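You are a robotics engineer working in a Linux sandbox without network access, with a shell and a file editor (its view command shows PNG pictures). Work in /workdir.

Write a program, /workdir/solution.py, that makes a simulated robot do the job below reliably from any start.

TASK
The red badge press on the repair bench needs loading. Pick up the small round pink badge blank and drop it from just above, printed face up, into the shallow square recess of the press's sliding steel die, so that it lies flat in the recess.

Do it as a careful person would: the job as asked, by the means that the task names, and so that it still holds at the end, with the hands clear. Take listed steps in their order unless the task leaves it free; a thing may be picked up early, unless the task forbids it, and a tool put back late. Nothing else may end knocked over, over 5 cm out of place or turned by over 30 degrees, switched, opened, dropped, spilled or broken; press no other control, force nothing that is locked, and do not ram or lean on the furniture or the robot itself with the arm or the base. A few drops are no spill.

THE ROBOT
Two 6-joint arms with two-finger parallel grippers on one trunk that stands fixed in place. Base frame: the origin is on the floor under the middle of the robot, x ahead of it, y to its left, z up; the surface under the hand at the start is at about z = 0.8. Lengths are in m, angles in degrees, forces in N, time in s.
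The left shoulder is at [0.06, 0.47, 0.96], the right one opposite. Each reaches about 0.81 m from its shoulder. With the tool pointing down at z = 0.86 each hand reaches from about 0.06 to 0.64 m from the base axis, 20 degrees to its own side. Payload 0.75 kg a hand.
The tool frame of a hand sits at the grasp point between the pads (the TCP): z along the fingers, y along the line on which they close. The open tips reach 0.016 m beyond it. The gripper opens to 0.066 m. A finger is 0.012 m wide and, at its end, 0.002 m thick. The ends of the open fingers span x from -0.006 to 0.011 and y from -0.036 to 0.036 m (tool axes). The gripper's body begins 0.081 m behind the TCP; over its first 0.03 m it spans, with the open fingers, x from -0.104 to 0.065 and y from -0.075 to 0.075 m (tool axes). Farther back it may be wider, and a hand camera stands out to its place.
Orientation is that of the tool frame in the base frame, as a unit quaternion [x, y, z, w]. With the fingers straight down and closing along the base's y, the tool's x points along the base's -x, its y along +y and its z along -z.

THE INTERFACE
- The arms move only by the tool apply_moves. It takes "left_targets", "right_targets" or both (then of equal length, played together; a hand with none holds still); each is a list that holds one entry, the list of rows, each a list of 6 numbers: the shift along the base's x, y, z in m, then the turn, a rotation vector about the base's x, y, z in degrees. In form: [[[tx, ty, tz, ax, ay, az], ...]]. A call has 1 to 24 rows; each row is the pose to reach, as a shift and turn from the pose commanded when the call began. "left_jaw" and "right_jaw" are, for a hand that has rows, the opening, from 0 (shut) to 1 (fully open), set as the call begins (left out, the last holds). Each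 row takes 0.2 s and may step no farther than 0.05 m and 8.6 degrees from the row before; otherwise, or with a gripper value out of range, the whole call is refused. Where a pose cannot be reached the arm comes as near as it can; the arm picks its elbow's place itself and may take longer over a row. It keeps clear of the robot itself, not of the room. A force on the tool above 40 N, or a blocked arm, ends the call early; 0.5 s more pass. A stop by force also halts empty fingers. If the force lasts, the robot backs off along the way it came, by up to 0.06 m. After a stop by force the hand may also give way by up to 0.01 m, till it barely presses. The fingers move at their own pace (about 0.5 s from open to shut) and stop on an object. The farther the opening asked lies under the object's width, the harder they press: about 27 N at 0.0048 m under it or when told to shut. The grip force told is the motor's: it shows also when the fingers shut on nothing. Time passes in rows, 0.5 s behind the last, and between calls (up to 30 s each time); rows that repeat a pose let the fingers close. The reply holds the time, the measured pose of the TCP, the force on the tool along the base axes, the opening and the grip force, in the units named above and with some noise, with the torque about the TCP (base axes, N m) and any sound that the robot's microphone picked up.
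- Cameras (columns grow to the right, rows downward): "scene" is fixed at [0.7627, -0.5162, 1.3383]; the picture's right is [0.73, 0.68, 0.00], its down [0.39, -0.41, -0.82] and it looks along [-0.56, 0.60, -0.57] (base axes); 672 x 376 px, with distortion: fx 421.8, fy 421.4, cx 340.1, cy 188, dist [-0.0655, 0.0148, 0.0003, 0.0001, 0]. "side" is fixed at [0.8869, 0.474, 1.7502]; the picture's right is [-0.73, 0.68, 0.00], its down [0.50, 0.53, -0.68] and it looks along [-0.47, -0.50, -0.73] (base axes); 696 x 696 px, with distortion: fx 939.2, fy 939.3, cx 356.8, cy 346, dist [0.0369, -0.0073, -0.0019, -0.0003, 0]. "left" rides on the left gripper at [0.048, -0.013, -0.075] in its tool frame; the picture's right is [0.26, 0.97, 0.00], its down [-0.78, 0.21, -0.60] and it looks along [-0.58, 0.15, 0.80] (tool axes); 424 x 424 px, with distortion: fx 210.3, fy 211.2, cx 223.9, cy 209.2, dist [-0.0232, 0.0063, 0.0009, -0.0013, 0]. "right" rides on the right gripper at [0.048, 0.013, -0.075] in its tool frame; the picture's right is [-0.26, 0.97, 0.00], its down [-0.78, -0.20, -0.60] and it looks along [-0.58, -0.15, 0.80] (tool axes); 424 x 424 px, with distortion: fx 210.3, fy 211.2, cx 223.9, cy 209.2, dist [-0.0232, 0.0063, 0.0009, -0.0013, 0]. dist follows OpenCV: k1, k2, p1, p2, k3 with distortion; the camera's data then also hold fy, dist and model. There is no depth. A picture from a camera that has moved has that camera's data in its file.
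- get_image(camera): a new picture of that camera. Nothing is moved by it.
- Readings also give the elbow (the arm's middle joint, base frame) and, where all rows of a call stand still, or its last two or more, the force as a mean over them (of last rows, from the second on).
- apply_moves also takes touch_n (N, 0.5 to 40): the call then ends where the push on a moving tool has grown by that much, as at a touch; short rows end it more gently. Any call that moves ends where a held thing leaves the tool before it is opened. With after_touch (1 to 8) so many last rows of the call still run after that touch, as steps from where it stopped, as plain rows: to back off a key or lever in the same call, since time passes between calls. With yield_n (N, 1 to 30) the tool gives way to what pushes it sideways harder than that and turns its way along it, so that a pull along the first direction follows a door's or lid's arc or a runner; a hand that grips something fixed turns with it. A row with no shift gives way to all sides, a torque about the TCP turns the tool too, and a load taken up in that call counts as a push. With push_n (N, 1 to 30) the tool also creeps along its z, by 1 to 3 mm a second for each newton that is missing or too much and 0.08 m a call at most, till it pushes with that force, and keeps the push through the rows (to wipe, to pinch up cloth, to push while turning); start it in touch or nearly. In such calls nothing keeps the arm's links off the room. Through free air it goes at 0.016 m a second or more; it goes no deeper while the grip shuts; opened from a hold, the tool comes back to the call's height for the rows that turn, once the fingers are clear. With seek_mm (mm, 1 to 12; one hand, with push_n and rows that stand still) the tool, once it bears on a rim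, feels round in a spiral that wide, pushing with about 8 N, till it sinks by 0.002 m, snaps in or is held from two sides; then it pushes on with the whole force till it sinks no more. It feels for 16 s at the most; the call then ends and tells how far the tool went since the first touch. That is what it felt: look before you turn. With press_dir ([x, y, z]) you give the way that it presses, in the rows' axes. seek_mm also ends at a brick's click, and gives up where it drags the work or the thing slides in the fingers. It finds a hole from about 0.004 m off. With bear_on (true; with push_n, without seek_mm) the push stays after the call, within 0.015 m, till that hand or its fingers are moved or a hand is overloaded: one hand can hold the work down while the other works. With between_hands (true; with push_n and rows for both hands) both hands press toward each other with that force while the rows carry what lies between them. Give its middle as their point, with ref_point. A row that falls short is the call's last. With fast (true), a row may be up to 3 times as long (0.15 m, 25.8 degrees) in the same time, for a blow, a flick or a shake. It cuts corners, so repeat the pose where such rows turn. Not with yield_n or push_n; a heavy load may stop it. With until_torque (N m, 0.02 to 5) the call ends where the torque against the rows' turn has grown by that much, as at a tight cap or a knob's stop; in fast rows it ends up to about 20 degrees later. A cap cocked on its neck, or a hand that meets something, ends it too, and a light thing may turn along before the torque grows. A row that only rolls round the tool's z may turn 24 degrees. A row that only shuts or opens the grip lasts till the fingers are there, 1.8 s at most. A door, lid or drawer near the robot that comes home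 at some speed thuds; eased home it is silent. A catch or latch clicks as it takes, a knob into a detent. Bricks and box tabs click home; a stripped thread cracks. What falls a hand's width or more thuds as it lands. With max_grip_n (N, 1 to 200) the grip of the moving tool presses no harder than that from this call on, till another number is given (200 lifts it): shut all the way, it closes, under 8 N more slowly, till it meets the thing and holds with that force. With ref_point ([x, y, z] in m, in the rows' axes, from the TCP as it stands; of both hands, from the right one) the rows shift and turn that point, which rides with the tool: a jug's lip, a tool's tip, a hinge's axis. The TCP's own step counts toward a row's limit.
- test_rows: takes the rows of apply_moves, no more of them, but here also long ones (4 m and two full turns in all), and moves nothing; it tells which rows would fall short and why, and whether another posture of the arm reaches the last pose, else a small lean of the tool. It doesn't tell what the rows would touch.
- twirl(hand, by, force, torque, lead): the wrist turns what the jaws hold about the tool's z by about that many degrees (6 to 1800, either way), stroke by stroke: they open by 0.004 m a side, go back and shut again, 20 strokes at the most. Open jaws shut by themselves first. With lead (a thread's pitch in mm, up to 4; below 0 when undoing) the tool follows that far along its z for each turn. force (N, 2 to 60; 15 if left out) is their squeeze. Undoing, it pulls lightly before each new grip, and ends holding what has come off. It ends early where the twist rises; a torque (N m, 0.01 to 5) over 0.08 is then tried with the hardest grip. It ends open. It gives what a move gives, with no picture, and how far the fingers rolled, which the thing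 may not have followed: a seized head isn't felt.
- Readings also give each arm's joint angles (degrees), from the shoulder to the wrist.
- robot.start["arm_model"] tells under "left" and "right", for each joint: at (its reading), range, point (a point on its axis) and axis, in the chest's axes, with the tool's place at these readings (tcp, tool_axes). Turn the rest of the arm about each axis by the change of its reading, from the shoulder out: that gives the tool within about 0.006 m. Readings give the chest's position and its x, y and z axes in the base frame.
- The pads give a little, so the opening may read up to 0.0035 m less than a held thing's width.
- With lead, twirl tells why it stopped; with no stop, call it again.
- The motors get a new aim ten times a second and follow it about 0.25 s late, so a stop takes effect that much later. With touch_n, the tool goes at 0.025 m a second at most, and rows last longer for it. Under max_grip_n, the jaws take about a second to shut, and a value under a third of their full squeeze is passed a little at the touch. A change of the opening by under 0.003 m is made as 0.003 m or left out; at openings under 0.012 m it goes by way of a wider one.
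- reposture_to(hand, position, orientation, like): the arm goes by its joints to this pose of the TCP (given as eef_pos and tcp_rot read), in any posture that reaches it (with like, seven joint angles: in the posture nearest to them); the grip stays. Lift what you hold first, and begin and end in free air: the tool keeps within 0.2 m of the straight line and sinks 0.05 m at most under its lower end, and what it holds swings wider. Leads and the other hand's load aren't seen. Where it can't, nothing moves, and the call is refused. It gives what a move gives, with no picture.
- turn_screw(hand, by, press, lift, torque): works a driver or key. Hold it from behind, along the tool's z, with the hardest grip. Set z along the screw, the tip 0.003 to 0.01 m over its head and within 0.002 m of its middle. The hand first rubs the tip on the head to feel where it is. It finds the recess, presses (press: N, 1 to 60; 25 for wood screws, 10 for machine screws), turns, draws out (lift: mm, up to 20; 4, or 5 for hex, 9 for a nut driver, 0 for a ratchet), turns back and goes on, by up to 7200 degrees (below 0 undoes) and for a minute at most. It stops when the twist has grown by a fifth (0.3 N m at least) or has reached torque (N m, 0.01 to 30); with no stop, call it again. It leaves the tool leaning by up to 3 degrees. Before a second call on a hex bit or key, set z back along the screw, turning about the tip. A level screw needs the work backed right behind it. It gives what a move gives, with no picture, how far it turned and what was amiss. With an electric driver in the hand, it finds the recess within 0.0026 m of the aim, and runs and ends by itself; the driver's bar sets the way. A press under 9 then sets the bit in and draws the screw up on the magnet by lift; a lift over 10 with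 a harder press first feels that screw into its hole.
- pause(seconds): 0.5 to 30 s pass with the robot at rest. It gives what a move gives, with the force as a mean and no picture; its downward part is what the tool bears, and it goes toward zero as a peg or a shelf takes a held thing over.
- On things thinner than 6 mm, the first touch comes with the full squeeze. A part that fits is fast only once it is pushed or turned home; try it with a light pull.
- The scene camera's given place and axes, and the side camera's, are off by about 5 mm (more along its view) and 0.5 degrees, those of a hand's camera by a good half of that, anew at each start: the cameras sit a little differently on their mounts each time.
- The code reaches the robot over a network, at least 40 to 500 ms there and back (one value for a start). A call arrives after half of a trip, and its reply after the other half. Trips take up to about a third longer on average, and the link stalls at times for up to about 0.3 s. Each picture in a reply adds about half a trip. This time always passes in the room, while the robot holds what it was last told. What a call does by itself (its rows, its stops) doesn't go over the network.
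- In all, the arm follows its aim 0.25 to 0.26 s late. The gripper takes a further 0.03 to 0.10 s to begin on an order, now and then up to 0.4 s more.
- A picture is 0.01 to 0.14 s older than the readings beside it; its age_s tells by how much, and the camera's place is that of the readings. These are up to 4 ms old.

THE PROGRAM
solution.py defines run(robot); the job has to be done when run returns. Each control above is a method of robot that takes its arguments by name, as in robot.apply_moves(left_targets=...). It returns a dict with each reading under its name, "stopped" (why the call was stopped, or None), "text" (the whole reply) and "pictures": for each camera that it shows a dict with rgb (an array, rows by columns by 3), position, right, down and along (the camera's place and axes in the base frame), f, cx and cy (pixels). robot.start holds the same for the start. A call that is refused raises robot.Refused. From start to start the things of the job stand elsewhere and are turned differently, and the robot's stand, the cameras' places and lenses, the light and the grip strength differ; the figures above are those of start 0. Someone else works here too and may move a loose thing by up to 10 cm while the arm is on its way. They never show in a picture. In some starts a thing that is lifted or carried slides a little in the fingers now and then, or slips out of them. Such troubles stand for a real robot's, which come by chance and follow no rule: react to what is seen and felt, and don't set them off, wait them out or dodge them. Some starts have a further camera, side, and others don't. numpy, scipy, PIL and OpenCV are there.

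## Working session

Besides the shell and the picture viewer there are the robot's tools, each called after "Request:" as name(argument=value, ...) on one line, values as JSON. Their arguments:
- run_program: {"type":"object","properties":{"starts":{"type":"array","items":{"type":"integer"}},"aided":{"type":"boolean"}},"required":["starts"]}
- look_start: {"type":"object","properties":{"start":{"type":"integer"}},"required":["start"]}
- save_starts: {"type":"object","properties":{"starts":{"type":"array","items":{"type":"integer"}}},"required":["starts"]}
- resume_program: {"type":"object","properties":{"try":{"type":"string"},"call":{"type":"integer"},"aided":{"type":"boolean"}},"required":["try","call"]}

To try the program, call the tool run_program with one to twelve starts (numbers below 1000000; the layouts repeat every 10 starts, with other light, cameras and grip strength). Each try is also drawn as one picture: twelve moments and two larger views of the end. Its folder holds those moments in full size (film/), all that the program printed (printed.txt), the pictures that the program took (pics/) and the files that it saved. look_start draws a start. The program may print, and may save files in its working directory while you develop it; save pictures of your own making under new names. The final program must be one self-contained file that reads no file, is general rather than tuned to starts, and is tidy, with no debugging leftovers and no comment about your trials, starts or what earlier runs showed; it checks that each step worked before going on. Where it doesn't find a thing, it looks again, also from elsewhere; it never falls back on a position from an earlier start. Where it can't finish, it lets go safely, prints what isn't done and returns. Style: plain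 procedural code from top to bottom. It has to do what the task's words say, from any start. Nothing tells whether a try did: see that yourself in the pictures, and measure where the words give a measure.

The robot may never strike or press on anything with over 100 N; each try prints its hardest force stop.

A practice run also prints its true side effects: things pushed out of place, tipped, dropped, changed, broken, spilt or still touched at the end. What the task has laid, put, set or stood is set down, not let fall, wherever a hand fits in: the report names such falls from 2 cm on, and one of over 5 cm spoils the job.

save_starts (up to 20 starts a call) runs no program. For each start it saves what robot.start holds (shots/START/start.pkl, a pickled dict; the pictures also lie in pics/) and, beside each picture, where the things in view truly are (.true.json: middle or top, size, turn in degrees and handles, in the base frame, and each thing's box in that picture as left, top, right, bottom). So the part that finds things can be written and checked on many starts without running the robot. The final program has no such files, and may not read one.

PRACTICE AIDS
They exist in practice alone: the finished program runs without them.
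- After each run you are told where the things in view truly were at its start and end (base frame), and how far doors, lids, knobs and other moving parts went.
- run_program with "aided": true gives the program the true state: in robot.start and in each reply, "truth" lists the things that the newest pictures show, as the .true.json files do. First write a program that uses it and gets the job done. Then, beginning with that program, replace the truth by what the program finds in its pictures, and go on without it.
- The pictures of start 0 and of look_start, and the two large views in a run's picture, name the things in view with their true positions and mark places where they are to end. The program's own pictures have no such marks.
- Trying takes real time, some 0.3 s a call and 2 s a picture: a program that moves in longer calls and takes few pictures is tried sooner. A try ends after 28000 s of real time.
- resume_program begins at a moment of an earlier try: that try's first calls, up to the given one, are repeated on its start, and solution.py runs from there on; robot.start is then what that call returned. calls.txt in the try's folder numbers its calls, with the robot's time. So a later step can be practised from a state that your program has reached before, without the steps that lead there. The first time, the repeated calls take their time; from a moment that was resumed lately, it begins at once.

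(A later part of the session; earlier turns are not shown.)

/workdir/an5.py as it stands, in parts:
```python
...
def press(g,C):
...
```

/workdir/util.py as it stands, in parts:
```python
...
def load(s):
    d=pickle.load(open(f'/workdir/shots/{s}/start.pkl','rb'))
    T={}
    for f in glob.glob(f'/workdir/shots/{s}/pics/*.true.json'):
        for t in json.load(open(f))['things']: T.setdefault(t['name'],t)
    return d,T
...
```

View /workdir/m_a.png

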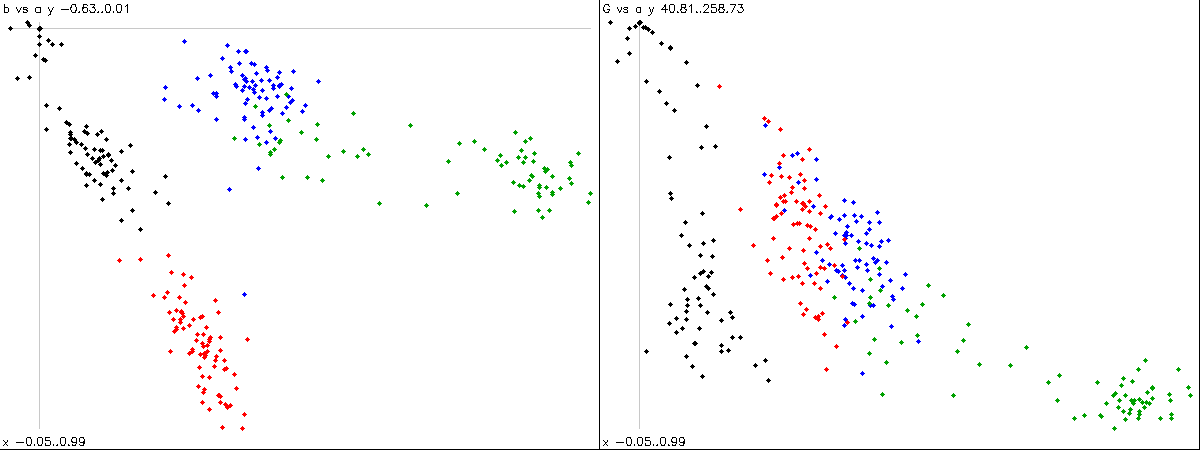

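```bash
cd /workdir; mkdir -p src; cat > src/a_head.py <<'E'
"""Drop the pink badge blank, printed face up, into the recess of the press's die.

The left hand loads the die.  A blank beyond its reach is first brought over by
the right hand.  The arms' readings are too coarse for the fit, so each grip and
the drop are steered by the hand's camera, which sees fingers, blank and die in
one picture.  Poses are 4 x 4 matrices in the base frame as that hand reads it.
"""
import cv2
import numpy as np
from scipy.ndimage import gaussian_filter1d
from scipy.spatial.transform import Rotation

BENCH_Z = 0.8

# The blank.  Its frame is in the middle of the printed face, z out of that face.
BLANK_RADIUS = 0.0193
BLANK_THICKNESS = 0.004
RING_RADIUS = 0.0158

# The press.  Its frame is in the middle of the die's top, y toward the ram, z up.
DIE_HEIGHT = 0.04
DIE_HALF = 0.0334
RECESS_HALF = 0.0206
RECESS_DEPTH = 0.003
PLATE_Z = -0.0227
RAIL_Z = -0.0157
PRESS_BOXES = np.array([
    [[-0.075, -0.06, -DIE_HEIGHT], [0.075, 0.22, PLATE_Z]],             # base plate
    [[-0.044, -0.05, PLATE_Z], [-0.036, 0.15, RAIL_Z]],                 # near rail
    [[0.036, -0.05, PLATE_Z], [0.044, 0.15, RAIL_Z]],                   # far rail
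    [[-DIE_HALF, -DIE_HALF, PLATE_Z], [DIE_HALF, DIE_HALF, 0.0]],       # die
    [[-0.013, -0.066, PLATE_Z], [0.013, -DIE_HALF, -0.004]],            # its tab
    [[-0.009, -0.064, PLATE_Z], [0.009, -0.046, 0.024]],                # its knob
    [[-0.025, 0.09, 0.02], [0.025, 0.16, 0.15]],                        # ram
    [[-0.025, 0.155, PLATE_Z], [0.025, 0.215, 0.155]],                  # column
    [[-0.01, 0.11, 0.15], [0.01, 0.19, 0.24]],                          # lever, foot
    [[-0.01, 0.05, 0.24], [0.01, 0.135, 0.33]],                         # lever, top
    [[-0.06, 0.035, 0.325], [0.06, 0.065, 0.355]]])                     # its handle

# The fingers, in the tool frame.  A tip is an edge along x.
TIP_Z = 0.016
TIP_NEAR_X = 0.0086
TIP_FAR_X = -0.0009
FULL_OPENING = 0.066

# The arms.  Joint angles and the slack that friction gives them are in degrees.
MOVING_JOINTS = (0, 1, 3, 4, 5, 6)
JOINT_SLACK = np.array([0.17, 1.2, 0.3, 0.15, 0.2, 0.15])
WRIST_BEHIND_TCP = 0.2
WRIST_REACH = 0.585

UP = np.array([0.0, 0.0, 1.0])


class Unfinished(Exception):
    """The job cannot go on; the message tells why."""


# ---------------------------------------------------------------- geometry

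def frame(position=(0, 0, 0), axes=np.eye(3)):
    pose = np.eye(4)
    pose[:3, :3], pose[:3, 3] = axes, position
    return pose


def turn(degrees):
    """Rotation matrix of a rotation vector in degrees."""
    return Rotation.from_rotvec(degrees, degrees=True).as_matrix()


def turn_between(start, end):
    """Rotation vector in degrees, base axes, that takes one pose's axes to the other's."""
    return Rotation.from_matrix(end[:3, :3] @ start[:3, :3].T).as_rotvec(degrees=True)


def from_frame(pose, points):
    return np.asarray(points) @ pose[:3, :3].T + pose[:3, 3]


def into_frame(pose, points):
    return (np.asarray(points) - pose[:3, 3]) @ pose[:3, :3]


def level_axes(normal):
    """The base's axes, tipped so that z lies along the normal."""
    return Rotation.align_vectors([normal], [UP])[0].as_matrix()


def angle_between(a, b):
    return np.degrees(np.arctan2(np.linalg.norm(np.cross(a, b)), np.dot(a, b)))


def tool_axes(heading, lean=0.0):
    """Fingers down, their tips leaning out toward the heading (degrees from x)."""
    return turn([0, 0, heading]) @ turn([0, -lean, 0]) @ np.diag([-1.0, 1.0, -1.0])


def circle(radius, count, z=0.0):
    angles = np.arange(count) * 2 * np.pi / count
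    return np.c_[radius * np.cos(angles), radius * np.sin(angles), np.full(count, z)]


def lattice(xs, ys, zs):
    return np.stack(np.meshgrid(xs, ys, zs, indexing="ij"), -1).reshape(-1, 3)


E
cat > src/b_vision.py <<'E'
# ---------------------------------------------------------------- pictures

def make_view(picture):
    """A picture with its camera's pose and lens, its rosiness and what hides the scene in it."""
    rgb = picture["rgb"].astype(np.float32)
    logs = np.log(cv2.GaussianBlur(rgb, (0, 0), 0.8) + 4)
    axes = np.array([picture["right"], picture["down"], picture["along"]]).T
    return {
        "rgb": rgb,
        # About 0 for wood and steel, 0.3 for the blank and 0.8 for the press's paint.
        "rosy": (logs[..., 0] - 1.6 * logs[..., 1] + 0.6 * logs[..., 2]) * (logs[..., 0] > np.log(45)),
        "hidden": np.zeros(rgb.shape[:2], np.uint8),
        "pose": frame(picture["position"], Rotation.from_matrix(axes).as_matrix()),
        "lens": np.array([[picture["f"], 0, picture["cx"]],
                          [0, picture.get("fy", picture["f"]), picture["cy"]], [0, 0, 1]]),
        "dist": np.array(picture.get("dist", np.zeros(5)), float)}


def to_pixels(view, points):
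    """Where points show in the picture; far off it if they are behind or beside the camera."""
    q = into_frame(view["pose"], points)
    depth = np.maximum(q[..., 2], 1e-3)
    x, y = np.clip(q[..., 0] / depth, -1.8, 1.8), np.clip(q[..., 1] / depth, -1.8, 1.8)
    k1, k2, p1, p2, k3 = view["dist"]
    r2 = x * x + y * y
    gain = 1 + r2 * (k1 + r2 * (k2 + r2 * k3))
    bent = np.stack([x * gain + 2 * p1 * x * y + p2 * (r2 + 2 * x * x),
                     y * gain + p1 * (r2 + 2 * y * y) + 2 * p2 * x * y], -1)
    return bent * np.diag(view["lens"])[:2] + view["lens"][:2, 2]


def to_plane(view, pixels, z):
    """Where the rays through these pixels meet the level plane at height z."""
    flat = cv2.undistortPoints(np.asarray(pixels, float).reshape(-1, 1, 2), view["lens"], view["dist"])
    rays = np.c_[flat.reshape(-1, 2), np.ones(len(flat))] @ view["pose"][:3, :3].T
    eye = view["pose"][:3, 3]
    return eye + rays * (z - eye[2]) / np.minimum(rays[:, 2:], -1e-3)


def values_at(image, pixels, outside):
    u, v = np.rint(pixels[..., 0]).astype(int), np.rint(pixels[..., 1]).astype(int)
    height, width = image.shape[:2]
    inside = (u >= 0) & (u < width) & (v >= 0) & (v < height)
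    return np.where(inside, image[v * inside, u * inside], outside)


def hide(view, polygon):
    corners = [np.rint(polygon).astype(np.int32)]
    cv2.fillPoly(view["hidden"], corners, 1)
    cv2.polylines(view["hidden"], corners, True, 1, 7)


def find_edges(view, points, tangents, mixes, span, dark_line):
    """Look for an edge within span pixels across each point of an outline.

    An edge is a rise in the point's mix of R, G and B toward the right of the
    tangent, or a dark line.  Gives the places found, the directions searched
    and each edge's strength, which is 0 where none was seen.
    """
    centres = to_pixels(view, points)
    along = to_pixels(view, points + 1e-4 * tangents) - centres
    along /= np.linalg.norm(along, axis=1, keepdims=True) + 1e-12
    across = np.c_[-along[:, 1], along[:, 0]]
    steps, beside = np.arange(-span - 3, span + 3.01, 0.25), np.arange(-2.0, 2.1)
    grid = (centres[:, None, None] + steps[:, None, None] * across[:, None, None]
            + beside[:, None] * along[:, None, None]).reshape(len(points), -1, 2)
    colours = cv2.remap(view["rgb"], grid.astype(np.float32), None, cv2.INTER_CUBIC)
    profile = np.einsum("nsbc,nc->ns", colours.reshape(len(points), -1, len(beside), 3), mixes) / len(beside)
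    order = 2 if dark_line else 1
    response = gaussian_filter1d(profile, 3.6, axis=1, order=order, mode="nearest") * 4 ** order
    before, peak, after = response[:, :-2], response[:, 1:-1], response[:, 2:]
    is_peak = (peak >= before) & (peak > after) & (abs(steps[1:-1]) <= span)
    strength = np.maximum(peak, 0) * is_peak
    best = np.arange(len(points)), np.argmax(strength * np.exp(-0.5 * (steps[1:-1] / span) ** 2), axis=1)
    bend = np.minimum(before[best] - 2 * peak[best] + after[best], -1e-9)
    offsets = steps[1:-1][best[1]] + 0.125 * np.clip((before[best] - after[best]) / bend, -1, 1)
    found = centres + offsets[:, None] * across
    return found, across, strength[best] * (values_at(view["hidden"], found, 1) == 0)


def fit_outline(view, outline, start, spread, spans, faintest, dark_line=False):
    """Move a thing from its start pose until its outline lies on the picture's edges.

    outline(eye) gives points, tangents and colour mixes in the thing's frame.
    spread is the doubt in the start: shifts in m, then turns in degrees.
    Gives the pose, and for each point whether it was in sight and whether it fits.
    """
    def posed(change):
        change = change * spread
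        return start @ frame(change[:3], turn(change[3:]))

    change = np.zeros(6)
    for span in spans:
        pose = posed(change)
        points, tangents, mixes = outline(into_frame(pose, view["pose"][:3, 3]))
        found, across, strength = find_edges(view, from_frame(pose, points), tangents @ pose[:3, :3].T,
                                             mixes, span, dark_line)
        seen = strength > faintest
        noise = max(0.3, span / 6)

        def misses(trial):
            return ((to_pixels(view, from_frame(posed(trial), points)) - found) * across).sum(1)

        slopes = np.array([misses(change + 0.01 * step) - misses(change) for step in np.eye(6)]).T / 0.01
        for widening in (3, 2, 1, 1, 1, 1):
            miss = misses(change)
            weights = seen / ((widening * noise) ** 2 + miss ** 2)
            change = change - np.linalg.solve(slopes.T * weights @ slopes + np.eye(6),
                                              slopes.T * weights @ miss + change)
    pose = posed(change)
    in_sight = values_at(view["hidden"], to_pixels(view, from_frame(pose, points)), 1) == 0
    return pose, in_sight, seen & (abs(misses(change)) < 0.7)


# ---------------------------------------------------------------- the fingers

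def finger_edges(side, opening, rise):
    """Points on a finger's near outer edge and on its far inner edge, so far above the tip."""
    rise = np.asarray(rise, float)
    near = np.c_[TIP_NEAR_X + 0.208 * rise, side * (opening / 2 + 0.0026 + 0.407 * rise), TIP_Z - rise]
    far = np.c_[TIP_FAR_X - 0.354 * rise, side * (opening / 2 + 0.095 * rise), TIP_Z - rise]
    return near, far


def finger_outline(opening):
    points, tangents = [], []
    for side in (-1, 1):
        near, far = finger_edges(side, opening, np.arange(0.003, 0.028, 0.002))
        tip = lattice(np.linspace(TIP_FAR_X, TIP_NEAR_X, 7)[2:5], side * opening / 2, TIP_Z)
        for edge in (near[::-1], tip[::-1], far):
            points.append(edge)
            tangents.append(np.tile(side * (edge[-1] - edge[0]), (len(edge), 1)))
    points = np.vstack(points)
    return points, np.vstack(tangents), np.tile([1.0, 0, 0], (len(points), 1))


def hide_fingers(view, tool, opening):
    for side in (-1, 1):
        near, far = (to_pixels(view, from_frame(tool, edge)) for edge in finger_edges(side, opening, [0, 0.03]))
        inner = to_pixels(view, from_frame(tool, [TIP_NEAR_X, side * opening / 2, TIP_Z]))
        hide(view, [near[0] + 20 * (near[1] - near[0]), near[0], inner, far[0], far[0] + 20 * (far[1] - far[0])])


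# ---------------------------------------------------------------- the blank

def spot_blanks(view):
    """Pink patches that could be the blank, likeliest first, as (doubt, level pose of the face)."""
    pink = ((view["rosy"] > 0.14) & (view["rosy"] < 0.58) & (view["hidden"] == 0)).astype(np.uint8)
    pink = cv2.morphologyEx(pink, cv2.MORPH_OPEN, np.ones((3, 3)))
    pink = cv2.morphologyEx(pink, cv2.MORPH_CLOSE, np.ones((3, 3)))
    pink = cv2.morphologyEx(pink, cv2.MORPH_OPEN, cv2.getStructuringElement(cv2.MORPH_ELLIPSE, (7, 7)))
    eye, face_z = view["pose"][:3, 3], BENCH_Z + BLANK_THICKNESS
    spots = []
    for contour in cv2.findContours(pink, cv2.RETR_EXTERNAL, cv2.CHAIN_APPROX_NONE)[0]:
        rim = to_plane(view, contour, face_z)[:, :2].astype(np.float32) * 1000
        centre, radius = cv2.minEnclosingCircle(rim)
        fill = cv2.contourArea(rim) / (np.pi * radius ** 2 + 1e-9)
        centre, size = np.r_[np.array(centre) / 1000, face_z], radius / 1000 / BLANK_RADIUS
        if not (0.6 < size < 1.9 and fill > 0.3 and 0.15 < centre[0] < 0.8 and abs(centre[1]) < 0.6):
            continue
        inside = np.zeros_like(pink)
        cv2.drawContours(inside, [contour], 0, 1, -1)
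        red, green, blue = np.median(view["rgb"][inside > 0], axis=0) + 4
        doubt = 1 - fill + abs(np.log(size)) + 3 * max(0, np.log(green / blue) - 0.15) + (green < 55)
        if eye[2] - face_z < 0.17:
            centre = eye + (centre - eye) / size     # from close by, the size tells the distance
        spots.append((doubt, frame(centre)))
    return sorted(spots, key=lambda spot: spot[0])


def ring_outline(eye):
    points = circle(RING_RADIUS, 40)
    return points, np.cross(UP, points), np.tile([0.6, 0.3, 0.1], (len(points), 1))


def fit_blank(view, start, tilt_doubt=8.0):
    """The blank's pose from its printed ring in a hand's picture, or None if it isn't near the start."""
    spread = np.array([0.006, 0.006, 0.008, tilt_doubt, tilt_doubt, 0])
    pose, _, fits = fit_outline(view, ring_outline, start, spread, (5, 4, 3, 2, 2), 1.0, dark_line=True)
    face = to_pixels(view, from_frame(pose, np.vstack([circle(0.0125, 20), circle(0.0175, 20)])))
    rosy = values_at(view["rosy"], face, 0)
    if fits.mean() < 0.62 or np.mean((rosy > 0.1) & (rosy < 0.65)) < 0.55:
        return None
    return frame(pose[:3, 3], level_axes(pose[:3, 2]))


def see_blank(view, expected=None):
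    """The blank's pose in a hand's picture: where it is expected, or else anywhere; or None."""
    starts = [] if expected is None else [(expected, 8.0)]
    for _, spot in spot_blanks(view)[:3]:
        starts.append((spot, 8.0))
        starts += [(spot @ frame(axes=turn(tilt)), 12.0) for tilt in circle(25.0, 6)]
    for start, tilt_doubt in starts:
        pose = fit_blank(view, start, tilt_doubt)
        if pose is not None:
            return fit_blank(view, pose, tilt_doubt)
    return None


def hide_blank(view, blank):
    rims = np.vstack([circle(BLANK_RADIUS, 24), circle(BLANK_RADIUS, 24, -BLANK_THICKNESS)])
    hide(view, cv2.convexHull(to_pixels(view, from_frame(blank, rims)).astype(np.float32))[:, 0])


# ---------------------------------------------------------------- the press

def spot_press(views, middle, half_range, step, headings):
    """The level pose that best puts red on the base plate and none on the die or round the plate."""
    long, short = np.linspace(-0.05, 0.2, 12), np.linspace(-0.06, 0.06, 6)
    plate = np.vstack([lattice([-0.066, -0.054, 0.066], long, PLATE_Z),
                       lattice([-0.02, 0, 0.02], [0.05, 0.07, 0.09], PLATE_Z)])
    die = lattice(np.linspace(-0.028, 0.028, 4), np.linspace(-0.028, 0.028, 4), 0)
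    bench = np.vstack([lattice([-0.088, 0.088], long, -0.032), lattice(short, [-0.072, -0.085], -0.032)])
    points = np.vstack([plate, die, bench])
    weights = np.concatenate([np.full(len(part), share / len(part))
                              for part, share in ((plate, 0.5), (die, -0.25), (bench, -0.25))])
    shifts = np.arange(-half_range, half_range + 1e-9, step)
    places = lattice(middle[0] + shifts, middle[1] + shifts, BENCH_Z + DIE_HEIGHT)
    scores = np.zeros((len(headings), len(places)))
    for view in views:
        redness = np.clip((view["rosy"] - 0.16) / 0.1, -1, 1) * (view["rosy"] != 0) * (view["hidden"] == 0)
        for row, heading in enumerate(headings):
            pixels = to_pixels(view, places[:, None] + points @ turn([0, 0, heading]).T)
            scores[row] += values_at(redness, pixels, 0) @ weights
    row, column = np.unravel_index(np.argmax(scores), scores.shape)
    return frame(places[column], turn([0, 0, headings[row]])), scores[row, column]


def press_outline(eye):
    """The press's straight edges as seen from the eye; the die's own edges come first."""
    green, steel, grey = [0, 1, 0], [1, -1, 0], [0.3, 0.5, 0.2]
    dark = [0, -1, 0]
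    edges = [  # axis, side, place, top, foot, rounding, from, to, points, colour mix that rises outward
        (0, -1, -RECESS_HALF, 0, 0, 0, -0.017, 0.017, 12, grey),
        (1, -1, -RECESS_HALF, 0, 0, 0, -0.018, 0.016, 14, grey),
        (1, 1, RECESS_HALF, 0, 0, 0, -0.018, 0.016, 14, grey),
        (1, 1, DIE_HALF, 0, PLATE_Z, 0.0016, -0.027, 0.02, 12, steel),
        (1, -1, -DIE_HALF, 0, PLATE_Z, 0.0016, -0.028, -0.016, 4, dark),
        (0, 1, DIE_HALF, 0, PLATE_Z, 0.0016, -0.025, 0.025, 8, steel),
        (0, -1, -0.0437, RAIL_Z, RAIL_Z, 0, -0.045, 0.13, 24, dark),
        (0, 1, -0.0364, RAIL_Z, RAIL_Z, 0, -0.045, 0.13, 24, dark),
        (0, 1, 0.0437, RAIL_Z, RAIL_Z, 0, 0.05, 0.1, 6, dark),
        (0, -1, -0.075, PLATE_Z, -DIE_HEIGHT, 0.006, -0.05, 0.14, 24, green),
        (0, 1, 0.075, PLATE_Z, -DIE_HEIGHT, 0.006, -0.05, 0.08, 16, green),
        (1, -1, -0.0599, PLATE_Z, -DIE_HEIGHT, 0.006, -0.066, -0.025, 7, green)]
    points, tangents, mixes = [], [], []
    for axis, side, place, top, foot, rounding, first, last, count, mix in edges:
        z = top - rounding if side * eye[axis] < side * place else foot + rounding
        sight = np.array([side * (eye[axis] - place) + rounding, eye[2] - z])
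        sight /= np.linalg.norm(sight)
        edge = np.zeros((count, 3))
        edge[:, axis] = place + side * rounding * (sight[1] - 1)
        edge[:, 1 - axis] = np.linspace(first, last, count)
        edge[:, 2] = z - rounding * sight[0]
        points.append(edge)
        tangents.append(np.tile(np.cross(UP, side * np.eye(3)[axis]), (count, 1)))
        mixes.append(np.tile(mix, (count, 1)))
    return np.vstack(points), np.vstack(tangents), np.vstack(mixes).astype(float)


def fit_press(view, start, spans=(5, 3, 2, 2)):
    """The press's pose from its edges in a hand's picture, or None if they don't fit."""
    spread = np.array([0.005, 0.005, 0.005, 3, 3, 3])
    pose, in_sight, fits = fit_outline(view, press_outline, start, spread, spans, 1.5)
    tangents = press_outline(UP)[1]
    for direction in (0, 1):
        these = abs(tangents[:, direction]) > 0.5
        if fits[these].sum() < max(8, 0.5 * in_sight[these].sum()):
            return None
    return pose


def see_press(view, expected):
    """The press's pose in a hand's picture, searched for round a rough guess; or None."""
    heading = turn_between(np.eye(4), expected)[2]
    rough = spot_press([view], expected[:3, 3], 0.039, 0.003, heading + np.arange(-12, 13, 3))[0]
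    pose = fit_press(view, rough, (14, 10, 7, 5, 3, 2))
    return None if pose is None else fit_press(view, pose)


E
cat > t_vis.py <<'E'
from util import *
import time
exec(open('src/a_head.py').read()+open('src/b_vision.py').read())
bad=0
for s in range(40):
    d,T=load(s); b=np.array(T['badge blank']['centre']); c=np.array(T['badge press die cup']['top'])
    V={k:make_view(p) for k,p in d['pictures'].items()}
    o=''
    for h in ('left','right'): hide_fingers(V[h],frame(d[h+'_eef_pos'],Rot.from_quat(d[h+'_tcp_rot']).as_matrix()),0.066)
    for k,v in V.items():
        sp=spot_blanks(v); e=[np.linalg.norm(p[:2,3]-b[:2])*1000 for _,p in sp]
        good=[x[0] for x,y in zip(sp,e) if y<35]; oth=[x[0] for x,y in zip(sp,e) if y>=35]
        o+=' %s %s/%s'%(k[:2],'%.2f(%2.0f)'%(good[0],min(e)) if good else '   -    ','%.2f'%oth[0] if oth else '  - ')
    t=time.time()
    for vs in ([V['scene']],[V['scene'],V['left'],V['right']]):
        P,sc=spot_press(vs,(0.45,0.1),0.3,0.015,np.arange(-30,31,15)); P,sc=spot_press(vs,P[:3,3],0.024,0.004,turn_between(np.eye(4),P)[2]+np.arange(-12,13,4))
        o+=' | %3.0f %3.0f %3.0f s%.2f'%(*((P[:2,3]-c[:2])*1000),turn_between(np.eye(4),P)[2],sc)
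    print('%2d'%s,o)
print(time.time()-t)
E
python3 t_vis.py
```

```text
 0  sc 0.13( 3)/1.17 ri 0.24(14)/  -  le    -    /1.33 si 0.11( 6)/2.09 |   6  -2   0 s0.90 |  -1  -6   0 s1.82
 1  sc 0.37(15)/1.41 ri 0.09( 9)/  -  le    -    /0.16 si 0.10( 0)/2.03 |  10  -6   0 s0.89 | -12 -10   0 s1.29
 2  sc 0.14( 3)/1.12 ri 0.19( 4)/  -  le    -    /0.89 si 0.12( 2)/1.04 |  -5  -6   0 s0.96 |  -5  -6   0 s1.69
 3  sc 0.11( 7)/2.15 ri 0.74(12)/  -  le    -    /1.15 si 0.12(11)/0.58 |   6   5   4 s0.69 |   6  -6   4 s1.56
 4  sc 0.16(10)/0.91 ri 0.97(16)/  -  le    -    /1.41 si 0.14( 4)/0.84 |   5 -10   0 s1.00 |   5 -10   0 s1.83
 5  sc 0.25( 8)/1.08 ri 0.38( 8)/  -  le    -    /1.08 si 0.14( 8)/2.12 |  -9  -3   0 s0.91 | -12 -14   0 s1.75
 6  sc 0.12( 7)/0.69 ri 0.14(21)/  -  le 0.17(22)/0.77 si 0.14( 3)/0.98 |  -1  -6   0 s0.64 |  -1  -6   0 s1.48
 7  sc 0.17( 7)/1.10 ri 0.14( 1)/  -  le 0.48(14)/1.07 si 0.06( 2)/  -  |   3   4   0 s0.87 |   6   0   0 s1.64
 8  sc 0.21( 9)/0.76 ri 0.28( 6)/  -  le 0.58( 9)/1.72 si 0.07( 3)/1.25 |   2 -24   4 s0.68 |  10   0   0 s1.36
 9  sc 0.56(10)/1.97 ri 0.27( 3)/  -  le    -    /0.98 si 0.15( 6)/1.11 |   5   3   0 s0.90 | -14  -1  -4 s1.17
10  sc 0.17( 6)/0.72 ri 0.18(13)/  -  le    -    /1.36 si 0.08( 1)/0.94 |   6   1   4 s0.80 |  -5  -6   0 s1.62
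11  sc 0.19( 4)/0.98 ri 0.14(10)/  -  le 0.24(29)/1.70 si 0.11( 5)/0.76 |   2   1   0 s0.87 |   2   2  -4 s1.26
12  sc 0.32( 8)/1.75 ri 0.19( 3)/  -  le    -    /0.75 si 0.08( 4)/2.07 |   3 -10   0 s0.89 | -35 -10   0 s1.10
13  sc 0.10( 5)/0.84 ri    -    /  -  le 0.13( 7)/1.08 si 0.10( 1)/1.97 |  -5  -2   0 s0.93 |  -1  -2   0 s1.66
14  sc 0.18( 4)/0.71 ri    -    /  -  le    -    /2.27 si 0.09(10)/0.64 |  -6  -7   0 s0.97 |  -6  -3   0 s1.71
15  sc 0.15(11)/1.04 ri 0.08(11)/  -  le    -    /2.06 si 0.12( 1)/0.99 |   5  -6   0 s0.80 |  -2  -6   4 s1.47
16  sc 0.08( 4)/1.09 ri 0.18(21)/  -  le 0.07(12)/1.04 si 0.09( 5)/  -  |  -9  -2   0 s0.98 |  -1  -3   4 s2.04
17  sc 0.13( 6)/1.05 ri 0.59( 8)/  -  le 0.11(24)/1.09 si 0.11( 4)/2.61 |  -1  -4   4 s0.84 |   3  -4   0 s1.77
18  sc 0.08(10)/0.99 ri 0.09( 8)/  -  le 0.14(28)/0.63 si 0.11( 0)/1.38 |  -1 -15   0 s0.89 |  14 -15  -7 s1.10
19  sc 0.13( 8)/0.63 ri 0.19( 3)/  -  le    -    /2.01 si 0.08( 5)/1.17 |  -3   6   4 s0.79 |  -6  -1   0 s1.51
20  sc 0.24( 5)/0.95 ri 0.27(14)/2.98 le    -    /  -  si 0.09( 4)/  -  |   6 -10   0 s0.87 |  -5 -10  -4 s1.77
21  sc 0.38(14)/0.93 ri 0.13( 5)/  -  le    -    /0.20 si 0.11( 3)/1.04 | -13  -3   0 s0.90 | -20 -13  -4 s1.51
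22  sc 0.18( 1)/  -  ri 0.20( 9)/  -  le    -    /  -  si 0.10( 6)/0.75 |  -1   1   4 s0.76 | -20 -10   4 s1.33
23  sc 0.16( 4)/0.83 ri    -    /  -  le 0.08( 6)/1.61 si 0.11( 3)/1.15 |   3   1   0 s0.84 |   2   1   0 s1.66
24  sc 0.42( 8)/1.55 ri    -    /  -  le    -    /1.17 si 0.15(12)/  -  |  -6 -18   0 s0.91 |  -2  -6   0 s1.47
25  sc 0.25( 5)/1.80 ri 0.35(12)/  -  le    -    /1.02 si 0.13( 1)/0.97 |   2  -2   0 s0.84 |  -9 -10   0 s1.24
26  sc    -    /0.92 ri 0.11(18)/  -  le 0.12(17)/1.70 si 0.09( 4)/2.20 |  -1   5   0 s0.98 |  -1   5   0 s2.00
27  sc 0.17( 2)/0.65 ri 0.10( 2)/  -  le    -    /0.75 si 0.08( 6)/0.75 |  -1   0   0 s0.81 |   2   0   0 s1.28
28  sc 0.15( 7)/  -  ri 0.09( 5)/  -  le    -    /1.24 si 0.12( 2)/0.85 |   6  -8   0 s0.95 |   2   0   0 s1.53
29  sc 0.18( 1)/1.05 ri 0.24(10)/  -  le    -    /1.49 si 0.12( 7)/1.04 |   1  -1   0 s0.95 |  -2  -1   0 s1.73
30  sc    -    /0.85 ri 0.19(14)/  -  le    -    /1.11 si 0.19( 4)/1.02 |  -9   5   0 s0.91 |  -5   1   0 s1.75
31  sc 0.19( 7)/1.14 ri 0.12(10)/  -  le 0.51(26)/0.83 si 0.14(11)/0.88 |   3  -6   4 s0.75 |  -1  -6   0 s1.62
32  sc 0.12(11)/  -  ri 0.26( 5)/  -  le    -    /0.86 si 0.07( 1)/1.17 |  -1 -10   0 s0.71 |  -8 -10   8 s1.22
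33  sc 0.10( 5)/0.96 ri 0.61(14)/  -  le    -    /1.84 si 0.11( 5)/1.02 |  -9  -6   0 s1.00 |  -5  -6   0 s1.91
34  sc 0.17( 2)/1.03 ri 0.87(20)/  -  le    -    /0.94 si 0.12( 3)/0.91 |   1  -2   4 s0.84 |   1  -2  -4 s1.55
35  sc 0.34(14)/1.02 ri 0.22(15)/0.70 le 0.60(24)/2.31 si 0.08( 2)/0.87 |   2 -14  -3 s0.66 |  -9 -14   4 s1.59
36  sc 0.15( 9)/0.87 ri 0.08(12)/  -  le 0.14(11)/0.78 si 0.09( 2)/1.03 |   2  -6   0 s0.76 |   3   1   0 s1.59
37  sc 0.17( 9)/0.78 ri    -    /2.21 le    -    /1.40 si 0.08( 6)/1.16 |  -5  -7   0 s0.76 |  -1  -4  -7 s1.41
38  sc 0.13( 6)/  -  ri 0.11( 7)/  -  le 0.12(31)/0.93 si 0.06( 5)/1.25 |  -5   0   0 s0.69 |   7   4   0 s1.05
39  sc 0.25(17)/0.89 ri 0.24( 7)/  -  le    -    /1.61 si 0.07( 9)/1.38 | -10 -16   0 s0.81 | -10  -8   0 s1.48
0.24606871604919434
```

```bash
cd /workdir && ls && cat src/a_head.py
```

```text
an1.py
an2.py
an3.py
an4.py
an5.py
an6.py
exp
m_a.png
m_b.png
pics
runs
shots
solution.py
src
start0
t_vis.py
util.py
vis0.py
"""Drop the pink badge blank, printed face up, into the recess of the press's die.

The left hand loads the die.  A blank beyond its reach is first brought over by
the right hand.  The arms' readings are too coarse for the fit, so each grip and
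the drop are steered by the hand's camera, which sees fingers, blank and die in
one picture.  Poses are 4 x 4 matrices in the base frame as that hand reads it.
"""
import cv2
import numpy as np
from scipy.ndimage import gaussian_filter1d
from scipy.spatial.transform import Rotation

BENCH_Z = 0.8

# The blank.  Its frame is in the middle of the printed face, z out of that face.
BLANK_RADIUS = 0.0193
BLANK_THICKNESS = 0.004
RING_RADIUS = 0.0158

# The press.  Its frame is in the middle of the die's top, y toward the ram, z up.
DIE_HEIGHT = 0.04
DIE_HALF = 0.0334
RECESS_HALF = 0.0206
RECESS_DEPTH = 0.003
PLATE_Z = -0.0227
RAIL_Z = -0.0157
PRESS_BOXES = np.array([
    [[-0.075, -0.06, -DIE_HEIGHT], [0.075, 0.22, PLATE_Z]],             # base plate
    [[-0.044, -0.05, PLATE_Z], [-0.036, 0.15, RAIL_Z]],                 # near rail
    [[0.036, -0.05, PLATE_Z], [0.044, 0.15, RAIL_Z]],                   # far rail
    [[-DIE_HALF, -DIE_HALF, PLATE_Z], [DIE_HALF, DIE_HALF, 0.0]],       # die
    [[-0.013, -0.066, PLATE_Z], [0.013, -DIE_HALF, -0.004]],            # its tab
    [[-0.009, -0.064, PLATE_Z], [0.009, -0.046, 0.024]],                # its knob
    [[-0.025, 0.09, 0.02], [0.025, 0.16, 0.15]],                        # ram
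    [[-0.025, 0.155, PLATE_Z], [0.025, 0.215, 0.155]],                  # column
    [[-0.01, 0.11, 0.15], [0.01, 0.19, 0.24]],                          # lever, foot
    [[-0.01, 0.05, 0.24], [0.01, 0.135, 0.33]],                         # lever, top
    [[-0.06, 0.035, 0.325], [0.06, 0.065, 0.355]]])                     # its handle

# The fingers, in the tool frame.  A tip is an edge along x.
TIP_Z = 0.016
TIP_NEAR_X = 0.0086
TIP_FAR_X = -0.0009
FULL_OPENING = 0.066

# The arms.  Joint angles and the slack that friction gives them are in degrees.
MOVING_JOINTS = (0, 1, 3, 4, 5, 6)
JOINT_SLACK = np.array([0.17, 1.2, 0.3, 0.15, 0.2, 0.15])
WRIST_BEHIND_TCP = 0.2
WRIST_REACH = 0.585

UP = np.array([0.0, 0.0, 1.0])


class Unfinished(Exception):
    """The job cannot go on; the message tells why."""


# ---------------------------------------------------------------- geometry

def frame(position=(0, 0, 0), axes=np.eye(3)):
    pose = np.eye(4)
    pose[:3, :3], pose[:3, 3] = axes, position
    return pose


def turn(degrees):
    """Rotation matrix of a rotation vector in degrees."""
    return Rotation.from_rotvec(degrees, degrees=True).as_matrix()


def turn_between(start, end):
    """Rotation vector in degrees, base axes, that takes one pose's axes to the other's."""
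    return Rotation.from_matrix(end[:3, :3] @ start[:3, :3].T).as_rotvec(degrees=True)


def from_frame(pose, points):
    return np.asarray(points) @ pose[:3, :3].T + pose[:3, 3]


def into_frame(pose, points):
    return (np.asarray(points) - pose[:3, 3]) @ pose[:3, :3]


def level_axes(normal):
    """The base's axes, tipped so that z lies along the normal."""
    return Rotation.align_vectors([normal], [UP])[0].as_matrix()


def angle_between(a, b):
    return np.degrees(np.arctan2(np.linalg.norm(np.cross(a, b)), np.dot(a, b)))


def tool_axes(heading, lean=0.0):
    """Fingers down, their tips leaning out toward the heading (degrees from x)."""
    return turn([0, 0, heading]) @ turn([0, -lean, 0]) @ np.diag([-1.0, 1.0, -1.0])


def circle(radius, count, z=0.0):
    angles = np.arange(count) * 2 * np.pi / count
    return np.c_[radius * np.cos(angles), radius * np.sin(angles), np.full(count, z)]


def lattice(xs, ys, zs):
    return np.stack(np.meshgrid(xs, ys, zs, indexing="ij"), -1).reshape(-1, 3)
```

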